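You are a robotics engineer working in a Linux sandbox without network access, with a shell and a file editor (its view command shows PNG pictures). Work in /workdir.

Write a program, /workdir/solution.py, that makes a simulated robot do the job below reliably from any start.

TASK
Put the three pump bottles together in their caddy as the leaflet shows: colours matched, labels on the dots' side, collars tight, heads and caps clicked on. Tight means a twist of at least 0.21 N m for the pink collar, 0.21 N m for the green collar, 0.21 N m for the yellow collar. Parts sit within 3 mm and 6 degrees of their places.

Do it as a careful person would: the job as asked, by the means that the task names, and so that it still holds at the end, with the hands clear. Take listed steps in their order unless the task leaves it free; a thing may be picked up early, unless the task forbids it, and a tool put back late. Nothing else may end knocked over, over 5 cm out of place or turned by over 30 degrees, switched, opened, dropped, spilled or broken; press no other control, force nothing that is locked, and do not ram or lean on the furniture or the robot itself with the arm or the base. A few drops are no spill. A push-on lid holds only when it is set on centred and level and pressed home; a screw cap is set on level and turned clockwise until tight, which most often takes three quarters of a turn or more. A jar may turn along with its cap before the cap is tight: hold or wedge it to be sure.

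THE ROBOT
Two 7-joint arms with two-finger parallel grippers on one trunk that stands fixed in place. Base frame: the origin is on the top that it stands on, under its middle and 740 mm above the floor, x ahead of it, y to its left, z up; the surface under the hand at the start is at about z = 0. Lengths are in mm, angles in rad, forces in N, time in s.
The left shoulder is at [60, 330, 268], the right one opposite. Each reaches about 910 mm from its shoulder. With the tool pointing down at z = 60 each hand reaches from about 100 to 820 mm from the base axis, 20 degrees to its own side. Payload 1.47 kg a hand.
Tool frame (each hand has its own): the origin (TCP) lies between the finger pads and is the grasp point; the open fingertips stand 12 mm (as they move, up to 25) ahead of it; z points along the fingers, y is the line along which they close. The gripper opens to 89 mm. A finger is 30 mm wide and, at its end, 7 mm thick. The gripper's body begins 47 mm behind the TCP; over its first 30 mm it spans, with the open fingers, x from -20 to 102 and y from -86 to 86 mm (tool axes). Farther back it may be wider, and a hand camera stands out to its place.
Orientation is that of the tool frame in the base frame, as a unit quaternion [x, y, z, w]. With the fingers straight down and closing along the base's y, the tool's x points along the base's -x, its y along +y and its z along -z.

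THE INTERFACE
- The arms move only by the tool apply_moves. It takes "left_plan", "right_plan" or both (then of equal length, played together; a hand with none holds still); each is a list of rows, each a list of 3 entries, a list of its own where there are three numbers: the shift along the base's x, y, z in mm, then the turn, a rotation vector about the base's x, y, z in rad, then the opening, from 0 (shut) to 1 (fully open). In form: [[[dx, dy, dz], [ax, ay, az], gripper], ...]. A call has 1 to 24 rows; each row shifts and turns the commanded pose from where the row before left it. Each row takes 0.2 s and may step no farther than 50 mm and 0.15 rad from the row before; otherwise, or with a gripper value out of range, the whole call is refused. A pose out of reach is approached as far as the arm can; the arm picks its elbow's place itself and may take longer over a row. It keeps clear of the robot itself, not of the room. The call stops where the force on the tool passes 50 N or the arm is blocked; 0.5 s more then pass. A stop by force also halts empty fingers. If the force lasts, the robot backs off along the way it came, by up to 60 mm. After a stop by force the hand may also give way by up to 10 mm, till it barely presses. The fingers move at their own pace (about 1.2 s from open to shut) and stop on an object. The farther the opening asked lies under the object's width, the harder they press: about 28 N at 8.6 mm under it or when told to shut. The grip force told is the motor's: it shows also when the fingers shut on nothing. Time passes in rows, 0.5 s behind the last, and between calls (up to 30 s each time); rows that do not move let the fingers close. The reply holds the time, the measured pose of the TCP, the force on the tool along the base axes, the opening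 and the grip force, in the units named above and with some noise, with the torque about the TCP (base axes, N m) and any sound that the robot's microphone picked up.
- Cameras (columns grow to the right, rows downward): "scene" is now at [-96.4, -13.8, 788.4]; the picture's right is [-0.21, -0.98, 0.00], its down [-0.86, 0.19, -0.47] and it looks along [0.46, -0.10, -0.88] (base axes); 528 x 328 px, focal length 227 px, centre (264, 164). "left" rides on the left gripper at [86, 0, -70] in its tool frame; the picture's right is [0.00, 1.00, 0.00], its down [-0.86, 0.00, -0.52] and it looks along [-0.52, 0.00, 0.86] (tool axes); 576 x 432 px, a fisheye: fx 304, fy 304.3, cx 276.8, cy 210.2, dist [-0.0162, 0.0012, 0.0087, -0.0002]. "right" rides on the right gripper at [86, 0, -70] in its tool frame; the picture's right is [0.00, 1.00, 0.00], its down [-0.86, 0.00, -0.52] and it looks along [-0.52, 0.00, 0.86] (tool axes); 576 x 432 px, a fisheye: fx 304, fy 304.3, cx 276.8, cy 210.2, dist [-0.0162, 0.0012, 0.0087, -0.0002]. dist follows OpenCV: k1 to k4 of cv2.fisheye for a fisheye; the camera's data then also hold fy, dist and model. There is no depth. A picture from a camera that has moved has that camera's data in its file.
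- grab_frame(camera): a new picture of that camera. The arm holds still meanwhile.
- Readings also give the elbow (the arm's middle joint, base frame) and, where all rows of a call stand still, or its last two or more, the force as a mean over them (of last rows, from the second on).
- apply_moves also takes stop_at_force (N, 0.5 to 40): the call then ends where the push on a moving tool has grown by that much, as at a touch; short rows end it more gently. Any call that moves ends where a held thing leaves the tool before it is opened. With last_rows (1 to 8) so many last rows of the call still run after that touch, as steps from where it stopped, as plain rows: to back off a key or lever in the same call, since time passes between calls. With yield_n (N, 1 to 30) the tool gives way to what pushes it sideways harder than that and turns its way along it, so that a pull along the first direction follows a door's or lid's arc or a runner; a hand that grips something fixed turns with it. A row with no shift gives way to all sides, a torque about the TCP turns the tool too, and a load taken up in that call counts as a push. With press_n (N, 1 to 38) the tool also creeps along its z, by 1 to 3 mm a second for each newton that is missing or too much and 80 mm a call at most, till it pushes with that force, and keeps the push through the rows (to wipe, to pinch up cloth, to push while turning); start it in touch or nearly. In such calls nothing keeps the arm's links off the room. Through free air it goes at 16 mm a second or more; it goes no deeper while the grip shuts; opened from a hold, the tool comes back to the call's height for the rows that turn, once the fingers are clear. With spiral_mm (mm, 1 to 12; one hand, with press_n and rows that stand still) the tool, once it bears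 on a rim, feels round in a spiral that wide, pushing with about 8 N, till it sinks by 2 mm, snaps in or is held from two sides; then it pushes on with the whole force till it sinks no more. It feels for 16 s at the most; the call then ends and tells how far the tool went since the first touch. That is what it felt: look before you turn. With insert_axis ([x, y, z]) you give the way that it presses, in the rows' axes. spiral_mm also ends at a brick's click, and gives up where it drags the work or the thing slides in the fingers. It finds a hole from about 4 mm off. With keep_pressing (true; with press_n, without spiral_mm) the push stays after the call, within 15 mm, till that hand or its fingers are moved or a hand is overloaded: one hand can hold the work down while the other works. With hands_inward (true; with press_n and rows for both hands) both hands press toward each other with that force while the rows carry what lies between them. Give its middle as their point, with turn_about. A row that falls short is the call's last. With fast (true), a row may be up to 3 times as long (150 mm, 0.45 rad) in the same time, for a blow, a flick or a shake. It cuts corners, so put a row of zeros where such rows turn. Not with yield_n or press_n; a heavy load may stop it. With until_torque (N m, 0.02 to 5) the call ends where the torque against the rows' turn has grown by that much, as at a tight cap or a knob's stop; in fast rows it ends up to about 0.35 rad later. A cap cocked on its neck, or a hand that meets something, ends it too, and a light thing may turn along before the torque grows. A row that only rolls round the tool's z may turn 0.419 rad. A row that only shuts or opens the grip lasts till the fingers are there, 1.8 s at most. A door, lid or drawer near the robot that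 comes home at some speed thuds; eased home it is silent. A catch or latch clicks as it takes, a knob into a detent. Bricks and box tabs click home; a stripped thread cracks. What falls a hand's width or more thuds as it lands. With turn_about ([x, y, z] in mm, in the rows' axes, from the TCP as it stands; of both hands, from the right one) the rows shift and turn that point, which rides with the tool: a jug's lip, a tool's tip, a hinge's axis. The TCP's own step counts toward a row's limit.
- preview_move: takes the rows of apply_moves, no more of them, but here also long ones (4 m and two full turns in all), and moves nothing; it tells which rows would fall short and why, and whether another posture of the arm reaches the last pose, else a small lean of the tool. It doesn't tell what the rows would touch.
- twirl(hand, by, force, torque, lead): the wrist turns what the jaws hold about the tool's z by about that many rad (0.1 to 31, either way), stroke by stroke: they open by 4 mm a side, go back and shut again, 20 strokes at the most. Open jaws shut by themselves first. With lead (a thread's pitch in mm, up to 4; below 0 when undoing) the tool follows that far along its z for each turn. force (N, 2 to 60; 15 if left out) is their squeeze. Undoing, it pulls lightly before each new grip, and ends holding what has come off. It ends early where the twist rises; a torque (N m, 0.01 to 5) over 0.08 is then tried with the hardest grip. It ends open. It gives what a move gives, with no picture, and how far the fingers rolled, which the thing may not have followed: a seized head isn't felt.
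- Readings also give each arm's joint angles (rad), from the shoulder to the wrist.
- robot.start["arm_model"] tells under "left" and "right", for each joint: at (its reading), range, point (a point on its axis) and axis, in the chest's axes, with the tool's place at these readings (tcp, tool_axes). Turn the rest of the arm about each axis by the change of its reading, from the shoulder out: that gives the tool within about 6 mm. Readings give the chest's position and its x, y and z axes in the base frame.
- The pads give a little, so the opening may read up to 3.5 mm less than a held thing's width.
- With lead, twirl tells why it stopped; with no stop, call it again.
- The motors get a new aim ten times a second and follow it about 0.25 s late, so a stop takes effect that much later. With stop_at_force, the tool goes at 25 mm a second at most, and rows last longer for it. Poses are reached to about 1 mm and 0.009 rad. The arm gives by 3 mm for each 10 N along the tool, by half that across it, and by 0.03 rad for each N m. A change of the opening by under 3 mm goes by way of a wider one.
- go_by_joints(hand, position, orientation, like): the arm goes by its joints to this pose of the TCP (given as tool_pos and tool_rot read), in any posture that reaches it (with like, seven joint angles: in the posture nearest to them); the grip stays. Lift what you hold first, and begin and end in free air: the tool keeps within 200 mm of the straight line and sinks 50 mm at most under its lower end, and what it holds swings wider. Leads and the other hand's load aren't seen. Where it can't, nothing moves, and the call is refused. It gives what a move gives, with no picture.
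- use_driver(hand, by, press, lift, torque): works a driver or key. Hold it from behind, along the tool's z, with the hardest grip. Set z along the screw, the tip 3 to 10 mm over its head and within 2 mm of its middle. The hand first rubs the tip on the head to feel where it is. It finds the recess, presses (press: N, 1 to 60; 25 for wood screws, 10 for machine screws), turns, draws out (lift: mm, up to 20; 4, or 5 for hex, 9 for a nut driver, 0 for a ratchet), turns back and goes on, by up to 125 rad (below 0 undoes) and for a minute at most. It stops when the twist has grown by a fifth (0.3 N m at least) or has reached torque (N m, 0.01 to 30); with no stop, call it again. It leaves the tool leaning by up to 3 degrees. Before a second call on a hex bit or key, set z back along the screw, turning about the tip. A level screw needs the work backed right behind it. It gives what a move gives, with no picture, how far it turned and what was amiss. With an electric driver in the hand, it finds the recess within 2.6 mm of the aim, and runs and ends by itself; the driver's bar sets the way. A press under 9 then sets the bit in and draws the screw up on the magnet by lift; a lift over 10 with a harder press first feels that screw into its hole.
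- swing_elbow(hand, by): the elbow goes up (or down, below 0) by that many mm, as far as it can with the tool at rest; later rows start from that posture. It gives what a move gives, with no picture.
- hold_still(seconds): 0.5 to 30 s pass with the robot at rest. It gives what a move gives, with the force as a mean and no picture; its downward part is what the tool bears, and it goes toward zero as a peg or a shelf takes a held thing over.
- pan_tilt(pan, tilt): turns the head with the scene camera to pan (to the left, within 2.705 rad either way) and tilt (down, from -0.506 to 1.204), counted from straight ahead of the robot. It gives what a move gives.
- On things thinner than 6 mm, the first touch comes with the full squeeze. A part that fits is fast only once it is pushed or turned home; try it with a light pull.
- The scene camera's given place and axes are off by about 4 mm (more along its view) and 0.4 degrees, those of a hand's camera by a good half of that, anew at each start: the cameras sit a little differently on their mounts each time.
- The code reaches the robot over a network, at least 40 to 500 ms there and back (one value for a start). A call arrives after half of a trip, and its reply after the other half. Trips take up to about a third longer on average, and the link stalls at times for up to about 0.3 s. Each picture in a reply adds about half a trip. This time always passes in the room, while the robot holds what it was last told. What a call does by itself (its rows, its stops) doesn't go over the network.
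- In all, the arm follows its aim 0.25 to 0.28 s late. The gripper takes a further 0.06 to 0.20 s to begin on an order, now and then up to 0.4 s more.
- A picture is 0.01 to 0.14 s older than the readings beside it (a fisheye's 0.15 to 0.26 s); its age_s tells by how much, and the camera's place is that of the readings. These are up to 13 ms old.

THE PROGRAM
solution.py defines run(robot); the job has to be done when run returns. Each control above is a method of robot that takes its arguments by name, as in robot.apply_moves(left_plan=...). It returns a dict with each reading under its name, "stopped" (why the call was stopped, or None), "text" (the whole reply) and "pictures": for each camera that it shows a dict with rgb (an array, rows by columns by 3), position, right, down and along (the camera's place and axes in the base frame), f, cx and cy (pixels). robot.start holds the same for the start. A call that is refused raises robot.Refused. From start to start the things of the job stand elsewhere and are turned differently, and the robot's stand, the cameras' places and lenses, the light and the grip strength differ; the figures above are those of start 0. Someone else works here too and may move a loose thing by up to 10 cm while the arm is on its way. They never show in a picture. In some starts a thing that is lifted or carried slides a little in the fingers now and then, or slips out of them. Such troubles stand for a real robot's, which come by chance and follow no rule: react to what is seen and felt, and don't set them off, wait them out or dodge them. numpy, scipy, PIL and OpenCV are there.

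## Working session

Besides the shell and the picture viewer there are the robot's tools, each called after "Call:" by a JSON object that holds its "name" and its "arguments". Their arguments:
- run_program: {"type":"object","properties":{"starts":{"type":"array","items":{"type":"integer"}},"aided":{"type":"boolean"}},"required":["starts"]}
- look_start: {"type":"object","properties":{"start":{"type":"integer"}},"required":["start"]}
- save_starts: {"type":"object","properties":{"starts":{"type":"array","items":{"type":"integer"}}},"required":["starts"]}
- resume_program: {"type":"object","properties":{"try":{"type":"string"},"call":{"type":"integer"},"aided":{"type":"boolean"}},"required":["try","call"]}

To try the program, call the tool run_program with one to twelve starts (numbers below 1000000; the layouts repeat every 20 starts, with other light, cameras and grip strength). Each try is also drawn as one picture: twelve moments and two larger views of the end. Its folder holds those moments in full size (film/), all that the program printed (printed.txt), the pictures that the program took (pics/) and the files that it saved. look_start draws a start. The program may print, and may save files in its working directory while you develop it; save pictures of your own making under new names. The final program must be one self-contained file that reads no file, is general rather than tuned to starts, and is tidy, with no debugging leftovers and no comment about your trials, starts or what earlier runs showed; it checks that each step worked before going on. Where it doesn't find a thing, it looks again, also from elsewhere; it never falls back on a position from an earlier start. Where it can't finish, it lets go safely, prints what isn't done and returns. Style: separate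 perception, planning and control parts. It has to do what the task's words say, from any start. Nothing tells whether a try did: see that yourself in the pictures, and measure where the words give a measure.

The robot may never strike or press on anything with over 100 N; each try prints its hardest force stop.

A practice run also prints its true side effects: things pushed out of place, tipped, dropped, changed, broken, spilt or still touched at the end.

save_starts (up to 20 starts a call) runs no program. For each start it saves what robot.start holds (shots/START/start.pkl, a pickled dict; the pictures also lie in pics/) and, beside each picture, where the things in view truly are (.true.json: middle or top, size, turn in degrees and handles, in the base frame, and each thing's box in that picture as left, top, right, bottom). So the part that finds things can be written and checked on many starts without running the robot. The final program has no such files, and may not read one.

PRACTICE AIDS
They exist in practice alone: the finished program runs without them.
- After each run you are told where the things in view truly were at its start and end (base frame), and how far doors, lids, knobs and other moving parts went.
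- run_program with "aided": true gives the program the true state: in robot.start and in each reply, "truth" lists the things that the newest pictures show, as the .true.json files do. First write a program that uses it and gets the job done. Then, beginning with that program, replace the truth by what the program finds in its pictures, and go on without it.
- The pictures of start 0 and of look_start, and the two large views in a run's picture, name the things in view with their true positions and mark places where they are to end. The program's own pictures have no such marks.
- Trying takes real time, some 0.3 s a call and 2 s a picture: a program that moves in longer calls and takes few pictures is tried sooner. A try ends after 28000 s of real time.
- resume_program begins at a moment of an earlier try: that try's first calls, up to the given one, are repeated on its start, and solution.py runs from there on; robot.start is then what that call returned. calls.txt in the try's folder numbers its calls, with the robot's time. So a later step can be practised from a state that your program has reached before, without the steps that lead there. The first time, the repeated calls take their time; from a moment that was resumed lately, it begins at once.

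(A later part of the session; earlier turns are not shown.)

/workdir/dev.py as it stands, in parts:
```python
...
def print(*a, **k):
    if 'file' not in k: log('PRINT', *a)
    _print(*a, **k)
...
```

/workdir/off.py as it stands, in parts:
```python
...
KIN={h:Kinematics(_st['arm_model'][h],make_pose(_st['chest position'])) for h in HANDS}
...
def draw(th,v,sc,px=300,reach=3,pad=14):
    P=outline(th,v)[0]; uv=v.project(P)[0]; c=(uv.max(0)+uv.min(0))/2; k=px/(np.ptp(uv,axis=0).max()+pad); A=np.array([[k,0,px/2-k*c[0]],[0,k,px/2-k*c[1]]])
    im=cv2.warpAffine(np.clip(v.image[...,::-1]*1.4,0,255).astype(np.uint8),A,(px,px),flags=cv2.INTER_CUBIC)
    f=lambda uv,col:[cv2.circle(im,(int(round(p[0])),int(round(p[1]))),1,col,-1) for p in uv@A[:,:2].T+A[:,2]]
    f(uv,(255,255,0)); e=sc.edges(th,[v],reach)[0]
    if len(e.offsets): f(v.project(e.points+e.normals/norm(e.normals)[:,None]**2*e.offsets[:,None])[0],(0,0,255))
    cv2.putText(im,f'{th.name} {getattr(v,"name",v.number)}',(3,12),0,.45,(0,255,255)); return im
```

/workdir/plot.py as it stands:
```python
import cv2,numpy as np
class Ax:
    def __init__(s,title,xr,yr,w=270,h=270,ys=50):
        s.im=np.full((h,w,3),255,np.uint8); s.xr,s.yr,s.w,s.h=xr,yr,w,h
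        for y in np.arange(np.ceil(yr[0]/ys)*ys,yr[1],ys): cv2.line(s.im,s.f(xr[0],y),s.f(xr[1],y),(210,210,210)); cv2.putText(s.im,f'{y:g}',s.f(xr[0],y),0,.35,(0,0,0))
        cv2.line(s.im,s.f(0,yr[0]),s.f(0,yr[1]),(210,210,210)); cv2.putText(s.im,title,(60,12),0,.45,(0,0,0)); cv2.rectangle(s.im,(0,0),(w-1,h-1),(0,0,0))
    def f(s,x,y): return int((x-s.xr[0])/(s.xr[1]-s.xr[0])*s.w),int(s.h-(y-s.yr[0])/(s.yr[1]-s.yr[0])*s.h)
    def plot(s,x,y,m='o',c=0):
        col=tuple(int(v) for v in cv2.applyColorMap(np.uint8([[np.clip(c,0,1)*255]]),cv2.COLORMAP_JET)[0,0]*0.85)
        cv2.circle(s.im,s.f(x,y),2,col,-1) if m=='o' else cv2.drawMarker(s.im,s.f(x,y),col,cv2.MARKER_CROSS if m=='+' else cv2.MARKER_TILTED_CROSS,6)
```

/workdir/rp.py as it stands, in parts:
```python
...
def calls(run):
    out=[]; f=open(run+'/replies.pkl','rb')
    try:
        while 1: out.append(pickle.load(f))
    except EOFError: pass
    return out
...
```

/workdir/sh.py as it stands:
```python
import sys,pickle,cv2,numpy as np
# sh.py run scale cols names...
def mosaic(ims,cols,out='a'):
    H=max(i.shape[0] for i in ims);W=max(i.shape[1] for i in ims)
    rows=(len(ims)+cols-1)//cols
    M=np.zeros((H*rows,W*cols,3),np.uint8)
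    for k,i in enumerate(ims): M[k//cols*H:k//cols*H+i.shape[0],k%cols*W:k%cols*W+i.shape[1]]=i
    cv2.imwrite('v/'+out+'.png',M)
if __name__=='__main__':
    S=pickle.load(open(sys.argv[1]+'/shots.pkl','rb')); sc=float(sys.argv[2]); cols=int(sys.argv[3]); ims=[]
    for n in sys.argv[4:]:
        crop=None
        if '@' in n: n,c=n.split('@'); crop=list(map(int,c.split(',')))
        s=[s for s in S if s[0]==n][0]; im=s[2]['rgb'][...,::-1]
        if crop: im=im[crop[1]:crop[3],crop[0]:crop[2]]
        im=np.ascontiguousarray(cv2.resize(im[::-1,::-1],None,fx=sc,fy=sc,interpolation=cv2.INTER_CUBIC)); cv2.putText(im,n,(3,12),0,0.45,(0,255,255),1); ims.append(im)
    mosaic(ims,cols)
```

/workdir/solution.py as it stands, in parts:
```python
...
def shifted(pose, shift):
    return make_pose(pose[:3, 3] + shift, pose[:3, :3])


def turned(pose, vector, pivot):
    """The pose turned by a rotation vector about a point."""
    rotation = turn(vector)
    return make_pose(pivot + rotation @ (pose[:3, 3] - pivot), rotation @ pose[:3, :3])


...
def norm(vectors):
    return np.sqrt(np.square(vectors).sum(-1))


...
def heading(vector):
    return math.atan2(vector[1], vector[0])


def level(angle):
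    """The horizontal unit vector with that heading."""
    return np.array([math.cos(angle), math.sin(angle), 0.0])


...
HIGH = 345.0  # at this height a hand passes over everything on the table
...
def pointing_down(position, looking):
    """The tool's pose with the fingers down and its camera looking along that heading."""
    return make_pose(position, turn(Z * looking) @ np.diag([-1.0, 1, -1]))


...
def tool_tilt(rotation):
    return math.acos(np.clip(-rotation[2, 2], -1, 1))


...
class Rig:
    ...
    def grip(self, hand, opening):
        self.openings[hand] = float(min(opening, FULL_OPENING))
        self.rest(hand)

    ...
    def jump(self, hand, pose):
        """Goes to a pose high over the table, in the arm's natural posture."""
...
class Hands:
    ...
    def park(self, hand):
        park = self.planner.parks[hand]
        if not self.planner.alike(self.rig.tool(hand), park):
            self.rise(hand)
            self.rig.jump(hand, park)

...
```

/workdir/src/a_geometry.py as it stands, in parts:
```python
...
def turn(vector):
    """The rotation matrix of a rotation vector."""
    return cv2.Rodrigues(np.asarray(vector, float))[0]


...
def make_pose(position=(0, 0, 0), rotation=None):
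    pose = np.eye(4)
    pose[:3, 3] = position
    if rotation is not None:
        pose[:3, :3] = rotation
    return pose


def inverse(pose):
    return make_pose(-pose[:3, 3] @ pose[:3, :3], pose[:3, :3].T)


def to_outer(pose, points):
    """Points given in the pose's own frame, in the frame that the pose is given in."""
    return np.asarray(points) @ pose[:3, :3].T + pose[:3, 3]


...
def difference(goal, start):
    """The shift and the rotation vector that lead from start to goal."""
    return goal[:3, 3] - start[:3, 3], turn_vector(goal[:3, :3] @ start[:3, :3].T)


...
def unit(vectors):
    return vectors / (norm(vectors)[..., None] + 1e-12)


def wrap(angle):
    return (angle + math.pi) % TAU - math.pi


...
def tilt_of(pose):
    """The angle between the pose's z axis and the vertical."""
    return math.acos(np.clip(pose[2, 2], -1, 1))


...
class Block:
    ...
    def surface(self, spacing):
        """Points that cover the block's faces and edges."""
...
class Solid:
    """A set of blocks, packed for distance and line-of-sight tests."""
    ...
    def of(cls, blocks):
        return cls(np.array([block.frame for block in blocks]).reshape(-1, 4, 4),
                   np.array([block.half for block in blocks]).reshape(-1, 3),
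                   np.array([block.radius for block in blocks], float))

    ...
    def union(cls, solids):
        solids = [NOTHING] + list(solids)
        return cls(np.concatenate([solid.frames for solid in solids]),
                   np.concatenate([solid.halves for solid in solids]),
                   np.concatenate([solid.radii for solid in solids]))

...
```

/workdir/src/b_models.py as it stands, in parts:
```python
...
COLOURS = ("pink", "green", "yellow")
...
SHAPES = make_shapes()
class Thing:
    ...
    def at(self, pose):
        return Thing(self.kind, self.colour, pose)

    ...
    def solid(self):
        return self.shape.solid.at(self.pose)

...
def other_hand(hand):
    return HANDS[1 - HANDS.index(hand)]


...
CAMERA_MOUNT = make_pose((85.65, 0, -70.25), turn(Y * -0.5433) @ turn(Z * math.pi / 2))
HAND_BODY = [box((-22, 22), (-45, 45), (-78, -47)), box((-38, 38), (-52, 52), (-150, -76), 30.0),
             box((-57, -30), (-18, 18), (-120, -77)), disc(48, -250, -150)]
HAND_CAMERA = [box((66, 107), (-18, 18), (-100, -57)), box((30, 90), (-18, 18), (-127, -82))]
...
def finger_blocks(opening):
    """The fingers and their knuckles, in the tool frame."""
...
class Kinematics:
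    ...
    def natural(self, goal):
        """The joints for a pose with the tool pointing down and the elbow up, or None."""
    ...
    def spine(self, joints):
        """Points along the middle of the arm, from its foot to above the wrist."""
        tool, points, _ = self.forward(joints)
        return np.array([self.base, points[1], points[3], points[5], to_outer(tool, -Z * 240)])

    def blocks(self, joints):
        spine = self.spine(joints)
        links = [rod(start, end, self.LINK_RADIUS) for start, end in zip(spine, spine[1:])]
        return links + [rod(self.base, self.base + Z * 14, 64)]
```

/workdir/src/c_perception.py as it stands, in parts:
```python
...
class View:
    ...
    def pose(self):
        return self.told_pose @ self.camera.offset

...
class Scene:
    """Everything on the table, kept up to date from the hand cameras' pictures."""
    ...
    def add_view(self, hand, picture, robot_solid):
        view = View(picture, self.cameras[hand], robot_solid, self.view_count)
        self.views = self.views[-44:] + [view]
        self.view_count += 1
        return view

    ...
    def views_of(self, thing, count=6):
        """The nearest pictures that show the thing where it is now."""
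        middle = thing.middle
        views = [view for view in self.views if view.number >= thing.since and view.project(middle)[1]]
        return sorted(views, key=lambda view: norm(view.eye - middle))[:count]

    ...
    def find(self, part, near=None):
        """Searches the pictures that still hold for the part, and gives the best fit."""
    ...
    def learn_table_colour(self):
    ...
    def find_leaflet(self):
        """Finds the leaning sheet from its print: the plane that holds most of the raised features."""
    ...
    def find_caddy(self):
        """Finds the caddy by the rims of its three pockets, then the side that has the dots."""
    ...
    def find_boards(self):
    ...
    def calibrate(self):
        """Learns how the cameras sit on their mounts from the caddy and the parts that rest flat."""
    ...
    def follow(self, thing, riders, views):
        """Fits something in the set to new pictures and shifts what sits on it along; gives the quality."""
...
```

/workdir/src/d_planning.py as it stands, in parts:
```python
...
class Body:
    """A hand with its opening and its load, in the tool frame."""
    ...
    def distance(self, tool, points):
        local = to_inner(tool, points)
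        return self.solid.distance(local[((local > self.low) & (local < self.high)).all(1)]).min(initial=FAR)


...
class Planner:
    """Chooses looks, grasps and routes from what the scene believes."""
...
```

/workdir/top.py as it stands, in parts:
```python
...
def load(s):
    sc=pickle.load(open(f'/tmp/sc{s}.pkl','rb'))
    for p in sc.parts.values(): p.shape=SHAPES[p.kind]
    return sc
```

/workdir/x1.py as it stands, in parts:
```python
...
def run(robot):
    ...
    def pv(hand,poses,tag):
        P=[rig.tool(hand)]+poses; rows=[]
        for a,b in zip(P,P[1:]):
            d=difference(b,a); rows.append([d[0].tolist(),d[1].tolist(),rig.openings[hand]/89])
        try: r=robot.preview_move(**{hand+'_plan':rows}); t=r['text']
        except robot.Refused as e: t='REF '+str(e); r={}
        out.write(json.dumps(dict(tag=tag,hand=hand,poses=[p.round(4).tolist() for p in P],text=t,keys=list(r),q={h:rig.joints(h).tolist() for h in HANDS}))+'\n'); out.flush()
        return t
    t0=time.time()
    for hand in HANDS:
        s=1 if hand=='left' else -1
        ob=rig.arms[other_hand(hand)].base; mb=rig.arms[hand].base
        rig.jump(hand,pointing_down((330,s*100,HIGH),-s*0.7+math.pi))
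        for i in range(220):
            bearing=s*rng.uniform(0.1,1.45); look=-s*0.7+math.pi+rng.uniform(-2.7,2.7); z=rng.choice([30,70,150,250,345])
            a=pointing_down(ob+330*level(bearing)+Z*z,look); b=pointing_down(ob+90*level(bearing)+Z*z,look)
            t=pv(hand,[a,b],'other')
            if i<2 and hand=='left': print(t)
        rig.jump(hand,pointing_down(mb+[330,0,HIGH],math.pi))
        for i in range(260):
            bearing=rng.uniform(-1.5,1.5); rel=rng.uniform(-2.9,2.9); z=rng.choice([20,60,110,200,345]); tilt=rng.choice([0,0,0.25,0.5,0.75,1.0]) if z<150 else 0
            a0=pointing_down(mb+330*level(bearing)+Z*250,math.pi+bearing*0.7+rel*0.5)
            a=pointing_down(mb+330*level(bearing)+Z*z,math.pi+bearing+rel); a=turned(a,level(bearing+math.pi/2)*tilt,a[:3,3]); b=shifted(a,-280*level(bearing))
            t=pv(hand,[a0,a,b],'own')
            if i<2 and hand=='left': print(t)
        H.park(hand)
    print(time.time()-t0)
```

View /workdir/v/a.png

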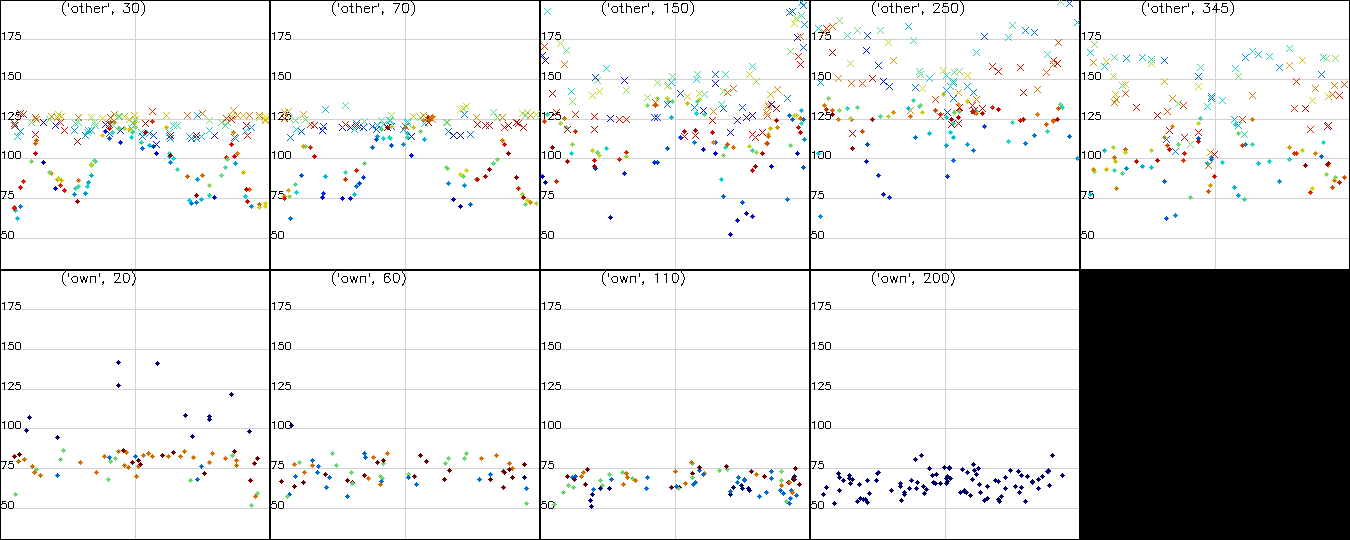

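```bash
cd /workdir && python3 - <<'E'
from off import *
rows=pickle.load(open('/tmp/pv2.pkl','rb'))
for tag,why,h,T,q,o,qo in rows:
    p=T[:3,3]-KIN[h].base
    if 'body' in why and norm(p[:2])>185 and tag=='own': print(h,T[:3,3].round(),'bear %.2f tilt %.2f'%(heading(p),tool_tilt(T)),q)
E
python3 - <<'E'
s=open('/workdir/x1.py').read()
a=s.index("        rig.jump(hand,pointing_down((330"); b=s.index("        H.park(hand)")
s=s[:a]+'''        rig.jump(hand,pointing_down((330,s*100,HIGH),-s*0.7+math.pi))
        for i in range(90):
            bearing=s*rng.uniform(-0.7,1.4); look=-s*0.9+math.pi+rng.uniform(-2.5,2.5); z=rng.choice([20,70,150,250,345])
            rig.openings[hand]=89
            a=pointing_down(220*level(bearing)*[1,.6,1]+Z*z+X*60,look); b=pointing_down(Z*z+20*X,look)
            t=pv(hand,[a,b],'post')
        rig.jump(hand,pointing_down(mb+[330,0,HIGH],math.pi))
        for op in (28,45,60):
          rig.grip(hand,op)
          for i in range(110):
            bearing=rng.uniform(-1.0,1.5)*s; rel=rng.uniform(-2.9,2.9) if i%2 else rng.uniform(-.7,.7); z={28:rng.uniform(14,26),45:rng.uniform(14,50),60:rng.uniform(20,90)}[op]; tilt=rng.uniform(0.15,1.05)
            a0=pointing_down(mb+330*level(bearing)+Z*250,math.pi+bearing*0.7+rel*0.5)
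            a=pointing_down(mb+250*level(bearing)+Z*z,math.pi+bearing+rel); a=turned(a,level(bearing+math.pi/2+(rng.uniform(-.8,.8) if i%3==0 else 0))*tilt,a[:3,3]); b=shifted(a,-200*level(bearing))
            t=pv(hand,[a0,a,b],'own%d'%op)
'''+s[b:]
open('/workdir/x2.py','w').write(s)
E
cat src/[a-f]_*.py x2.py > solution.py
```

```text
left [98. 88. 20.] bear -1.42 tilt 0.75 [ 0.61  0.46  0.79  2.37 -0.3   1.23 -0.33]
left [155. 497.  20.] bear 1.05 tilt 0.00 [-0.39 -0.7  -1.12  3.14 -1.12  0.7  -1.84]
left [99. 44. 20.] bear -1.43 tilt 0.75 [-0.77 -0.71  2.18  2.19  0.48  1.38  0.34]
left [174. 182.  20.] bear -0.92 tilt 0.00 [ 0.73 -0.51  0.42  3.22  0.49  0.44 -0.66]
left [156. 494.  20.] bear 1.04 tilt 0.00 [-0.38 -0.72 -1.13  3.15 -1.13  0.71 -1.92]
left [107. 135.  20.] bear -1.34 tilt 0.00 [ 0.58 -0.7   1.19  3.1   1.15  0.71  1.07]
left [103.  76.  20.] bear -1.40 tilt 0.50 [ 0.61  0.21  0.77  2.56 -0.17  0.95 -0.7 ]
left [225. 232.  20.] bear -0.54 tilt 0.00 [ 0.12 -0.54  0.77  3.18  0.81  0.51  1.82]
left [117.  96.  60.] bear -1.33 tilt 1.00 [ 0.78  0.5   0.57  2.19 -0.18  1.55 -1.3 ]
right [ 109. -525.   20.] bear -1.33 tilt 0.00 [-0.92 -0.47 -0.7   3.15 -0.72  0.46  0.83]
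right [  96. -525.   20.] bear -1.39 tilt 0.00 [-0.73 -0.63 -1.08  3.12 -1.06  0.63 -0.56]
right [ 254. -385.   60.] bear -0.28 tilt 0.00 [-0.47 -0.72  0.32  3.16  0.33  0.7   2.48]
right [ 168. -497.   20.] bear -1.00 tilt 0.00 [ 1.58  0.55 -2.21  3.14  0.93  0.55 -2.31]
right [ 159. -503.   20.] bear -1.05 tilt 0.00 [-0.63 -0.48 -0.73  3.16 -0.75  0.47 -0.09]
right [ 211. -200.   20.] bear 0.71 tilt 0.00 [ 0.77 -0.43 -0.11  3.2  -0.13  0.38 -2.64]
right [ 203. -209.   20.] bear 0.70 tilt 0.00 [ 0.3  -0.57  0.77  3.19  0.83  0.54  1.36]
right [  76. -517.   20.] bear -1.48 tilt 0.00 [-0.8  -0.78 -1.18  3.14 -1.19  0.78 -0.68]
```

Call:
{"name": "run_program", "arguments": {"starts": [100], "aided": true}}

```text
start 100: the program ran to its end; ended at 244 s after 855 calls; force stops 0; side effects: none; picture: runs/016_start100/film.png
truly, at the start (base frame, mm): bottle caddy middle [344.0, -35.0, 20.0], turned -179.0 degrees; pink bottle middle [353.0, 59.0, 61.0], turned -163.0 degrees; pink pump middle [448.0, -461.0, 83.0], turned -90.0 degrees; green bottle middle [605.0, 148.0, 53.0], turned 63.0 degrees; green pump middle [449.0, -321.0, 83.0], turned -90.0 degrees; yellow bottle middle [390.0, 182.0, 61.0], turned -113.0 degrees; yellow pump middle [448.0, -391.0, 83.0], turned -90.0 degrees; pink collar middle [422.0, -208.0, 9.0], turned -14.0 degrees; pink pump head middle [568.0, -396.0, 8.0], turned -151.0 degrees; pink travel cap middle [192.0, 303.0, 32.0], turned -38.0 degrees; green collar middle [436.0, -268.0, 17.0], turned 33.0 degrees; green pump head middle [152.0, -468.0, 8.0], turned -163.0 degrees; green travel cap middle [528.0, 141.0, 32.0], turned -129.0 degrees; yellow collar middle [325.0, -123.0, 9.0], turned 24.0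 degrees; yellow pump head middle [330.0, -202.0, 8.0], turned 178.0 degrees; yellow travel cap middle [412.0, 374.0, 32.0], turned 88.0 degrees
truly, at the end (base frame, mm): bottle caddy middle [344.0, -35.0, 20.0], turned -179.0 degrees; pink bottle middle [353.0, 59.0, 61.0], turned -163.0 degrees; pink pump middle [448.0, -461.0, 83.0], turned -90.0 degrees; green bottle middle [605.0, 148.0, 53.0], turned 63.0 degrees; green pump middle [449.0, -321.0, 83.0], turned -90.0 degrees; yellow bottle middle [390.0, 182.0, 61.0], turned -113.0 degrees; yellow pump middle [448.0, -391.0, 83.0], turned -90.0 degrees; pink collar middle [422.0, -208.0, 9.0], turned -14.0 degrees; pink pump head middle [568.0, -396.0, 8.0], turned -151.0 degrees; pink travel cap middle [192.0, 303.0, 32.0], turned -38.0 degrees; green collar middle [436.0, -268.0, 17.0], turned 33.0 degrees; green pump head middle [152.0, -468.0, 8.0], turned -163.0 degrees; green travel cap middle [528.0, 141.0, 32.0], turned -129.0 degrees; yellow collar middle [325.0, -123.0, 9.0], turned 24.0 degrees; yellow pump head middle [330.0, -202.0, 8.0], turned 178.0 degrees; yellow travel cap middle [412.0, 374.0, 32.0], turned 88.0 degrees
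433.95395064353943
```

```bash
cd /workdir && cat > w4.py <<'E'
from off import *
from plot import Ax
import json,re,collections
D=[json.loads(l) for l in open('runs/016_start100/pv.txt')]
def seg(P,a,b):
    t=np.clip((P-a)@(b-a)/((b-a)@(b-a)+1e-9),0,1); return norm(P-a-t[:,None]*(b-a))
hands={op:np.vstack([b.surface(6) for b in finger_blocks(op)+HAND_BODY+HAND_CAMERA]) for op in (28,45,60,89)}
ax={};C=collections.Counter();rows=[]
for d in D:
    P=np.array(d['poses']); m=re.search(r'short: row (\d) \(row \d: (.*?); short by ([\d.]+) mm and ([\d.]+)',d['text'])
    C[d['tag'],m[2] if m and int(m[1])==len(P)-1 else d['text'][:5]]+=1
    if not(m and int(m[1])==len(P)-1 and 'body' in m[2]): continue
    T=shifted(P[-1],unit(P[-2][:3,3]-P[-1][:3,3])*float(m[3])); h=d['hand']; K=KIN[h]; q=np.array(d['q'][h]); P[-1]=T
    for A,B in zip(P,P[1:]):
        s,r=difference(B,A)
        for k in np.linspace(0,1,12)[1:]:
            if q is not None: q=K.follow(q,make_pose(A[:3,3]+s*k,turn(r*k)@A[:3,:3]),8)
    if q is None: continue
    rows.append((d['tag'],h,T,q))
    if d['tag']=='post':
        H=to_outer(T,hands[89]); k=('post',int(round(T[2,3]))); S=SHAPES['post'].solid
        if k not in ax: ax[k]=Ax(str(k),(-3.2,3.2),(-30,100),ys=10)
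        me=K.spine(q); A=np.vstack([np.linspace(a,b,12) for a,b in zip(me[1:],me[2:])])
        rel=wrap(heading(T[:3,1])+math.pi/2-heading(T[:3,3])); ax[k].plot(rel,S.distance(H).min(),'o',0); ax[k].plot(rel,S.distance(A).min()-52,'x',1)
        continue
    op=int(d['tag'][3:]); p=T[:3,3]-K.base; rel=wrap(heading(T[:3,1])+math.pi/2-heading(p))
    for i,(o,yr) in enumerate(((op,(40,110)),(89,(40,110)),(0,(60,160)))):
        k=(['a','b','c'][i],op)
        if k not in ax: ax[k]=Ax(str(k),(-3.2,3.2),yr,ys=10)
        if o:
            H=to_outer(T,hands[o]); dd=seg(H,K.base,K.base+Z*268); ax[k].plot(rel,dd.min(),'o' if q[3]<3 else 'x',H[dd.argmin(),2]/100)
        else: ax[k].plot(rel,norm(p[:2]),'o' if q[3]<3 else 'x',tool_tilt(T))
pickle.dump(rows,open('/tmp/pv3.pkl','wb'))
print(C); mosaic([ax[k].im for k in sorted(ax)],5)
E
python3 w4.py
```

```text
Counter({('own60', "the arm would meet the robot's body"): 204, ('own28', "the arm would meet the robot's body"): 198, ('own45', "the arm would meet the robot's body"): 192, ('post', "the arm would meet the robot's body"): 139, ('post', 'every'): 41, ('own45', 'joint 4 at its end (1 is at the shoulder)'): 24, ('own28', 'joint 4 at its end (1 is at the shoulder)'): 21, ('own60', 'joint 4 at its end (1 is at the shoulder)'): 11, ('own45', 'joint 2, 4 at its end (1 is at the shoulder)'): 4, ('own60', 'joint 2, 4 at its end (1 is at the shoulder)'): 4, ('own60', 'joint 4, 7 at its end (1 is at the shoulder)'): 1, ('own28', 'joint 4, 7 at its end (1 is at the shoulder)'): 1})
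```

View /workdir/v/a.png

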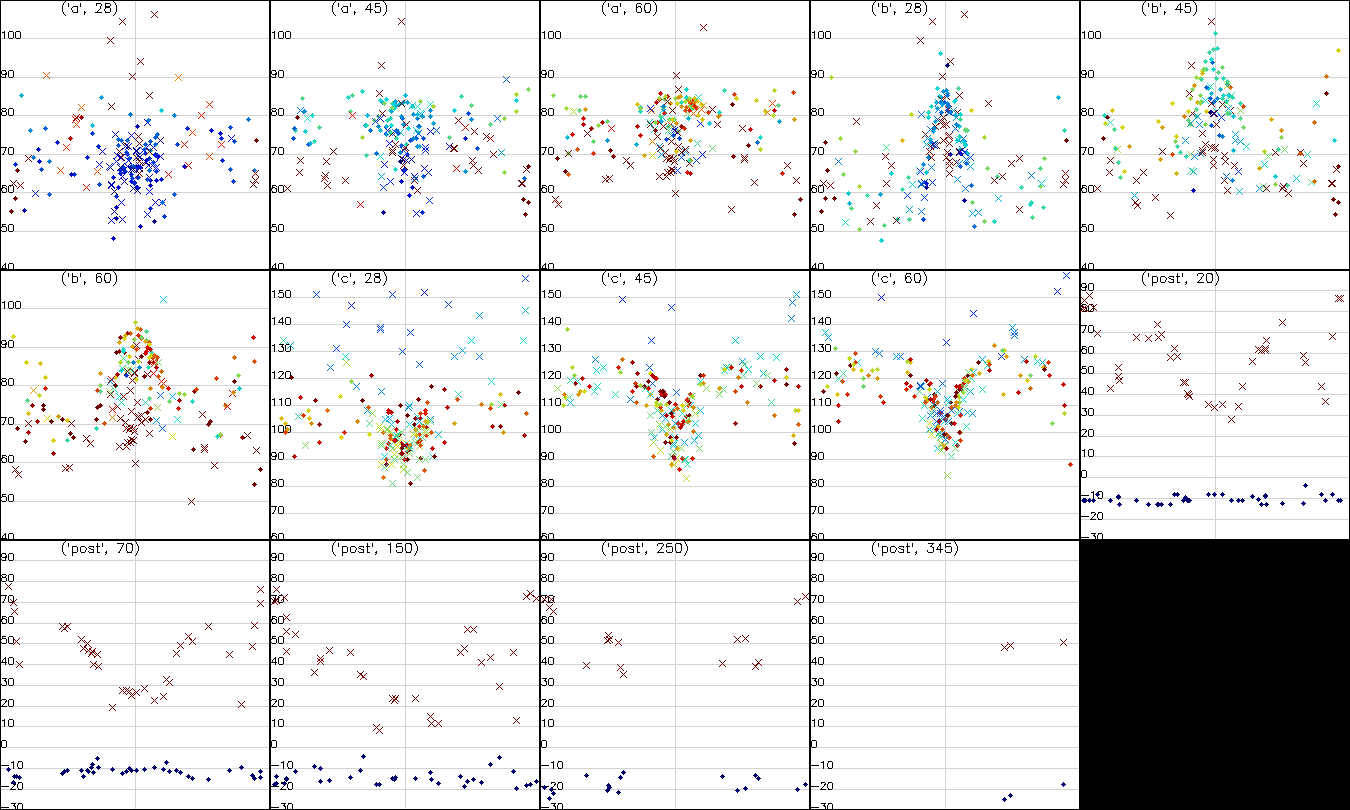

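```bash
cd /workdir && cat > w5.py <<'E'
from off import *
from plot import Ax
rows=[r for r in pickle.load(open('/tmp/pv3.pkl','rb')) if r[0]!='post' and r[3][3]<3.0]
rows+=[('own89',h,T,q) for tag,why,h,T,q,o,qo in pickle.load(open('/tmp/pv2.pkl','rb')) if tag=='own' and 'body' in why and q[3]<3 and norm((T[:3,3]-KIN[h].base)[:2])<185]
hands={op:np.vstack([b.surface(5) for b in finger_blocks(op)+HAND_BODY+HAND_CAMERA]) for op in (28,45,60,89)}
A=[Ax('r(z) tilt',(-10,330),(40,100),660,300,10),Ax('r(bearing) z',(-1.7,1.7),(40,100),660,300,10),Ax('r(z) bearing L',(-10,130),(40,100),660,300,10),Ax('r(z) bearing R',(-10,130),(40,100),660,300,10),Ax('r(q1) z',(-1.7,1.7),(40,100),660,300,10),Ax('r(toolz) z',(-150,30),(40,100),660,300,10)]
for tag,h,T,q in rows:
    L=hands[int(tag[3:])]; H=to_outer(T,L)-KIN[h].base; r=norm(H[:,:2])+1000*(H[:,2]>330); i=r.argmin()
    A[0].plot(H[i,2],r[i],'o',tool_tilt(T)); A[1].plot(heading(H[i]),r[i],'o' if h=='left' else 'x',H[i,2]/120)
    A[2+(h=='right')].plot(H[i,2],r[i],'o',heading(H[i])/3+.5); A[4].plot(wrap(heading(H[i])+q[0]),r[i],'o',H[i,2]/120); A[5].plot(L[i,2]+np.random.rand()*3,r[i],'o',H[i,2]/120)
mosaic([a.im for a in A],2)
E
python3 w5.py
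```

```text
(no output)
```

View /workdir/v/a.png

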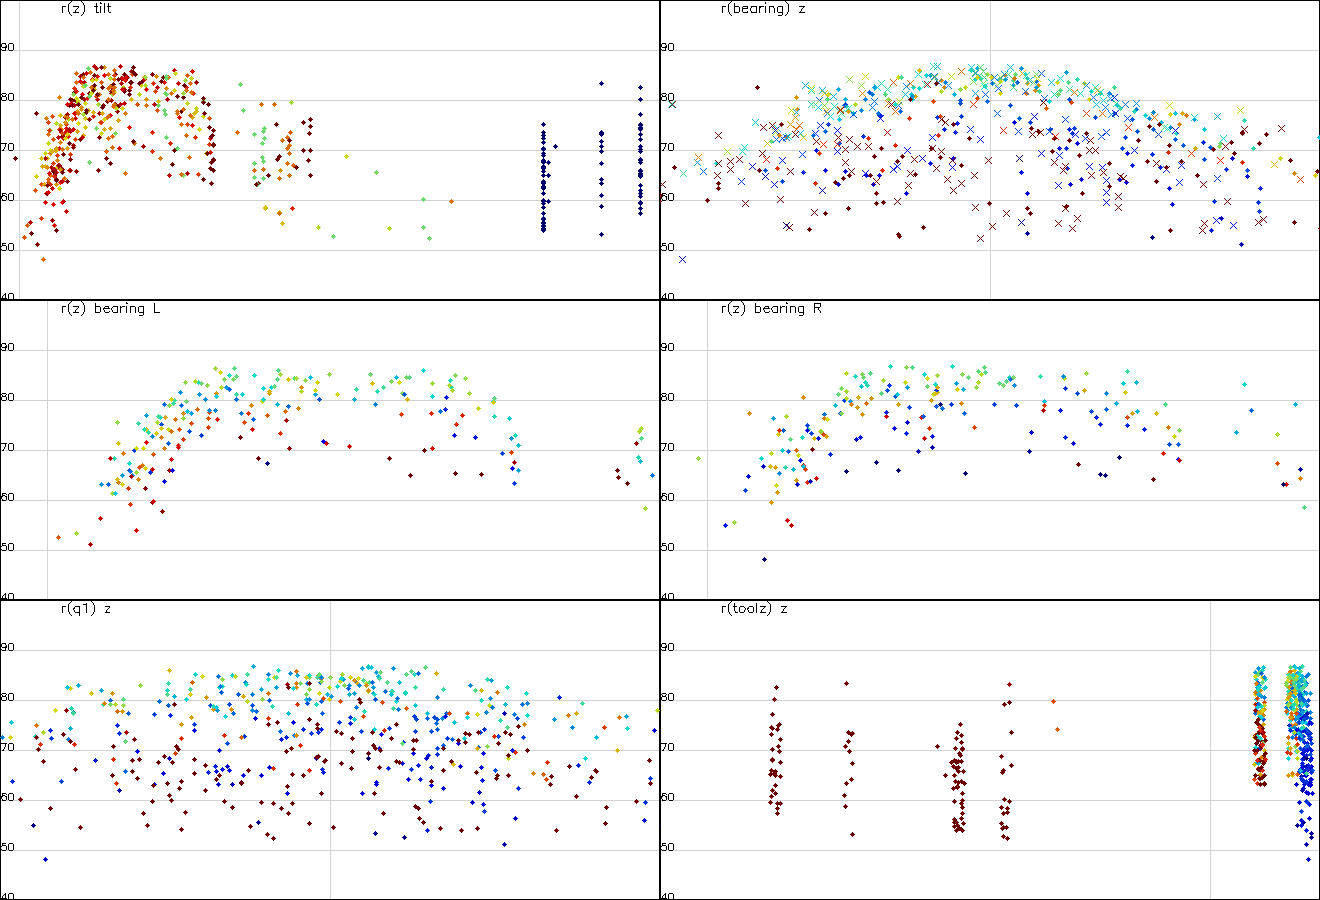

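```bash
cd /workdir && head -60 runs/013_start103/log.txt | cut -c1-170; grep -n -B6 -A4 "fingers shut to 0.0" runs/013_start100/log.txt | cut -c1-170; grep -E "^(28[0-9]|29[01]) " runs/013_start100/calls.log | cut -c1-150
```

```text
167s #84 orient_caddy 0.81 
167s #84 survey 
   caddy err[ 0.3 -0.  -0.4] tilt 0+0 yaw-0 leaflet True boards 2 rack False
   pink pump LOST (24s cpu)
176s #90 update pink bottle q0.71 lead1.21 since0 err[-0.5  0.5  0.3] tilt 0+0 yaw-0 (3s cpu)
176s #90 grasp pink bottle left tilt0>seat open60 
195s #99 pick w46.1 err[-0.8 -0.   0.4] tilt 0+0 yaw+0 
203s #103 fit_hold v27 slid=False d[ 0.3 -0.1 -0.2] [ 0.1 -0.4  0. ] err[-0.9  0.6  0.8] tilt 1-0 yaw-0 
206s #106 fit_hold v28 slid=False d[ 0.3  0.1 -0.1] [-0.2  0.1  0.1] err[0.1 0.3 0.7] tilt 1-0 yaw-0 
206s #106   follow caddy q0.76 d[-0.3  0.2] err[-0.1  0.1 -0.5] tilt 0+0 yaw-0
221s #114   feel 6.0 touch h0.6 off [-0.   0.3] 
225s #118   follow caddy q0.62 d[0.6 0.2] err[ 0.5  0.4 -0.6] tilt 0+0 yaw-0
225s #118 seat_error [0.6 0.9 0. ] 
225s #118 install pink bottle seated=True err[ 0.3  0.5 -0.8] tilt 0+0 yaw-0
 (4s cpu)
239s #126 update green bottle q0.76 lead1.48 since0 err[-0.5  0.2  0.3] tilt 0+0 yaw-1 
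239s #126 grasp green bottle left tilt0>seat open60 
264s #137 TRUTH MOVE green travel cap [334.0, 297.0, 36.0] 91.0 45 -> [358.0, 304.0, 25.0] 146.0 80
264s #137 pick w45.8 err[-0.1  0.8  0.2] tilt 0+0 yaw+0 
270s #138 TRUTH MOVE green travel cap [358.0, 304.0, 25.0] 146.0 80 -> [360.0, 304.0, 20.0] 155.0 90
275s #142 fit_hold v33 slid=True d[-0.8  0.1 11.7] [-0.2 -2.  -0. ] err[-0.4 -0.5  0.2] tilt 3-1 yaw-0 
279s #145 fit_hold v34 slid=False d[ 0.1 -0.2 -0.1] [ 0.3 -0.1 -0. ] err[-0.8  0.1  0.4] tilt 3-1 yaw-0 
279s #145   follow caddy q0.78 d[-0.5 -0.2] err[ 0.   0.2 -0.5] tilt 0+0 yaw-0
287s #149   feel 6.0 touch h0.3 off [-1.3 -1.1] 
292s #153   follow caddy q0.74 d[ 0.3 -0.1] err[ 0.4  0.  -0.5] tilt 0+0 yaw-0
292s #153 seat_error [ 1.1  0.2 -0.3] 
292s #153 install green bottle seated=True err[ 0.2  0.  -0.5] tilt 0+0 yaw+1
 (4s cpu)
310s #161 update yellow bottle q0.88 lead1.84 since0 err[-0.4  0.6  0.5] tilt 0+0 yaw+0 (4s cpu)
310s #161 grasp yellow bottle left tilt0>seat open60 
335s #171 pick w46.1 err[-0.2 -0.   0.3] tilt 0+0 yaw+0 
341s #174 fit_hold v39 slid=False d[0.1 0.3 0.3] [-0.4 -0.  -0.1] err[-0.9 -0.1  0.7] tilt 0+1 yaw-0 
341s #174   follow caddy q0.71 d[-0.6 -0.2] err[-0.2 -0.1 -0.6] tilt 0+0 yaw-0
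350s #178   feel 6.0 touch h0.8 off [ 0.  -0.9] 
355s #182   follow caddy q0.62 d[0.3 0.2] err[ 0.1  0.  -0.6] tilt 0+0 yaw-0
355s #182 seat_error [ 1.1  2.9 -0.2] 
355s #182 install yellow bottle seated=True err[ 0.   1.  -0.6] tilt 0+0 yaw-0
 (5s cpu)
440s #232 PRINT pink pump: it is not to be seen
534s #289 update pink pump q0.45 lead1.40 since57 err[-0.1  0.1 -0.5] tilt 0+0 
534s #289 grasp pink pump right tilt0>seat open27 
556s #299 pick w12.7 err[-0.1  0.2 -0.1] tilt 1-1 
563s #303 fit_hold v76 slid=False d[-0.2 -0.1 -0.2] [0.1 1.1 0. ] err[-0.5  0.8  0.3] tilt 0+1 
567s #306 fit_hold v77 slid=False d[-0.2  0.1  0.2] [-0.1 -0.7  0. ] err[-0.5 -0.3  0.3] tilt 0+1 
567s #306   follow caddy q0.66 d[0.6 0.5] err[ 0.7  0.5 -0.6] tilt 0+0 yaw-0
567s #306   follow pink bottle q0.81 d[-1.3 -0.5] err[-0.6  0.2 -0.5] tilt 0+0 yaw-1
581s #312   feel 4.0 touch h0.4 off [-0.5  0.9] 
585s #316   follow caddy q0.60 d[-0.2  0.1] err[ 0.5  0.6 -0.6] tilt 0+0 yaw-0
585s #316   follow pink bottle q0.82 d[ 0.5 -0.8] err[-0.5 -0.3 -0.4] tilt 0+0 yaw-1
585s #316 seat_error [-1.3  1.5  0. ] 
585s #316 install pink pump seated=True err[-0.4 -1.5 -1. ] tilt 0+0
 (5s cpu)
596s #324 update green pump q0.64 lead1.40 since0 err[-0.3  0.6 -0.3] tilt 0+0 
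596s #324 grasp green pump right tilt0>seat open27 
611s #331 pick w12.8 err[-1.   0.5  0.2] tilt 0+0 
618s #335 fit_hold v82 slid=False d[-0.8 -0.   0. ] [-0.5  0.9  0. ] err[0.1 0.3 0.9] tilt 1+0 
621s #338 fit_hold v83 slid=False d[ 0.  0. -0.] [ 0.2  0.  -0. ] err[ 0.  -0.4 -0.2] tilt 1-0 
621s #338   follow caddy q0.64 d[ 0.1 -0.3] err[ 0.6  0.3 -0.6] tilt 0+0 yaw-0
621s #338   follow green bottle q0.77 d[-0.9 -0.5] err[-0.3 -0.1 -0.5] tilt 0+0 yaw+1
635s #344   feel 4.0 touch h0.6 off [-0.2 -1.5] 
75-461s #274 install yellow pump seated=True err[ 0.9 -0.7 -1.7] tilt 0+0
76- (5s cpu)
77-469s #280 update pink collar q0.88 lead1.59 since0 err[ 0.8  0.2 -0. ] tilt 0+0 
78-469s #280 grasp pink collar right tilt0>seat open45 
79-482s #283 TRUTH MOVE pink collar [422.0, -208.0, 9.0] -14.0 0 -> [425.0, -206.0, 9.0] -14.0 0
80-483s #284 TRUTH MOVE pink collar [425.0, -206.0, 9.0] -14.0 0 -> [493.0, -165.0, 9.0] -7.0 0
81:492s #291 PRINT pink collar: the fingers shut to 0.0 mm
82-497s #297 update pink collar q0.43 lead1.61 since0 err[-70.3 -42.9  -0. ] tilt 0+0 
83-507s #303 update pink collar q0.30 lead1.61 since0 LOST true [493.0, -165.0, 9.0] 
84-523s #311 update pink collar q0.30 lead1.61 since0 LOST true [493.0, -165.0, 9.0] 
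85-606s #368 update pink collar q0.81 lead1.63 since71 err[ 1.   1.1 -0. ] tilt 0+0 
281 475.2 apply r 11x[  0.2  -0.1 196.1]  [448.4, -260.1, 345.3] y-1.18 t0.00 F [0.6, 0.5, -0.2] M [0.01, 0.03, -0.02] w 88.8  
282 479.3 go_by r   [423.2, -207.5, 345.3] y-3.77 t0.00 F [0.3, 0.1, 0.7] M [0.02, -0.03, 0.01] w 88.8  
283 481.7 apply r 8x[  -1.2   -0.3 -278.5]  [420.8, -209.3, 66.9] y-3.77 t0.00 F [0.3, -0.5, -0.2] M [0.0, 0.01, 0.03] w 45.3  
284 482.6 apply r 1x[0. 0. 0.]  [420.8, -209.3, 66.4] y-3.77 t0.00 F [0.0, 0.1, -0.3] M [-0.03, 0.02, 0.01] w 45.3  
286 484.2 apply r 2x[1.3 1.7 0.5]  [422.6, -207.2, 66.7] y-3.77 t0.00 F [-0.1, -0.4, 1.0] M [0.01, -0.01, -0.01] w 45.3  
287 486.7 apply r 8x[ -0.5  -0.4 -37.3] {'stop_at_force': 7.0} [422.7, -208.2, 29.0] y-3.77 t0.00 F [1.2, 0.2, 0.3] M [0.02, -0.01, 0.01] w 45.3  
288 487.8 apply r 2x[-0.6  0.6 -2.1]  [422.1, -207.8, 27.2] y-3.77 t0.00 F [0.3, -0.3, 0.8] M [0.03, -0.02, -0.03] w 45.3  
289 489.4 apply r 1x[0. 0. 0.]  [422.2, -207.8, 27.1] y-3.76 t0.00 F [0.1, -0.7, 0.7] M [-0.01, 0.02, -0.02] w 0.0  
290 491.1 apply r 1x[0. 0. 0.]  [422.2, -207.8, 27.1] y-3.76 t0.00 F [0.2, 0.7, -0.2] M [-0.03, 0.03, 0.02] w 45.3  
291 492.3 apply r 2x[-0.1  0.2 39.8]  [422.2, -204.7, 65.7] y-3.77 t0.01 F [0.0, 0.7, 1.3] M [0.03, 0.0, -0.01] w 45.3  
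```

```bash
cd /workdir && cat > lab.py <<'E'
from top import *
import json,glob
def picview(sc,run,n,width=89):
    f=glob.glob(f'{run}/pics/{n:03d}_*.png')[0]; p=json.load(open(f[:-3]+'json')); p['rgb']=cv2.imread(f)[...,::-1]
    h='left' if 'left' in f.split('/')[-1] else 'right'
    T=make_pose(p['position'],Rotation.from_matrix(np.column_stack([p['right'],p['down'],p['along']])).as_matrix())@inverse(CAMERA_MOUNT)
    m=[l for l in open(run+'/calls.log') if l.startswith(f'{n-1} ')]
    if m: width=float(m[0].split(' w ')[1].split()[0])
    pl=Planner(sc,KIN); o=other_hand(h); q=KIN[h].natural(T)
    S=[Solid.of(finger_blocks(width)).at(T),Solid.of(KIN[o].blocks(KIN[o].natural(pl.parks[o]))),Body(89).solid.at(pl.parks[o])]+([Solid.of(KIN[h].blocks(q))] if q is not None else [])
    v=sc.add_view(h,p,Solid.union(S)); v.name=n; v.tool=T; return v
def picnums(run): return [n for n in sorted(int(f.split('/')[-1].split('_')[0]) for f in glob.glob(run+'/pics/*.png')) if n>0 and glob.glob(f'{run}/pics/{n:03d}_[lr]*.png')]
def surveyed(run,n=16):
    sc=Scene()
    for k in picnums(run)[:n]: picview(sc,run,k)
    sc.learn_table_colour(); return sc
E
cat > w6.py <<'E'
from lab import *
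run='runs/013_start103'; sc=surveyed(run); sc.find_caddy(); sc.calibrate(); sc.find_leaflet(); sc.find_boards()
for c in COLOURS: print(c,sc.find(sc.parts['bottle',c])[:3])
ims=[]
for c in COLOURS:
    p=sc.parts['pump',c]; f=sc.find(p); print(c,f[:3],f.pose[:3,3],tilt_of(f.pose)); p.pose=f.pose
    ims+=[draw(p,v,sc,220) for v in sc.views_of(p,6)]
mosaic(ims,6)
E
python3 w6.py; grep -h "pump" runs/013_start103/log.txt | head -3
```

```text
pink (np.float64(0.9280558637210894), np.float64(0.7151612742631883), np.float64(1.3816311287180358))
green (np.float64(0.7878388533946482), np.float64(0.5937026925742226), np.float64(0.047225114001510526))
yellow (np.float64(0.9283460812957994), np.float64(0.7241191890616041), np.float64(1.6872923577568684))
pink (np.float64(0.4421365271833854), np.float64(0.3421365271833854), np.float64(1.4)) [ 397.29 -512.89  116.  ] 0.0004323310088334198
green (np.float64(0.5920805948683988), np.float64(0.4920805948683989), np.float64(1.4)) [ 380.37 -373.66  116.09] 0.00024779346351927906
yellow (np.float64(0.571546175191079), np.float64(0.471546175191079), np.float64(1.4)) [ 388.54 -443.37  116.02] 0.00035702732635973773
   pink pump LOST (24s cpu)
440s #232 PRINT pink pump: it is not to be seen
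534s #289 update pink pump q0.45 lead1.40 since57 err[-0.1  0.1 -0.5] tilt 0+0 
```

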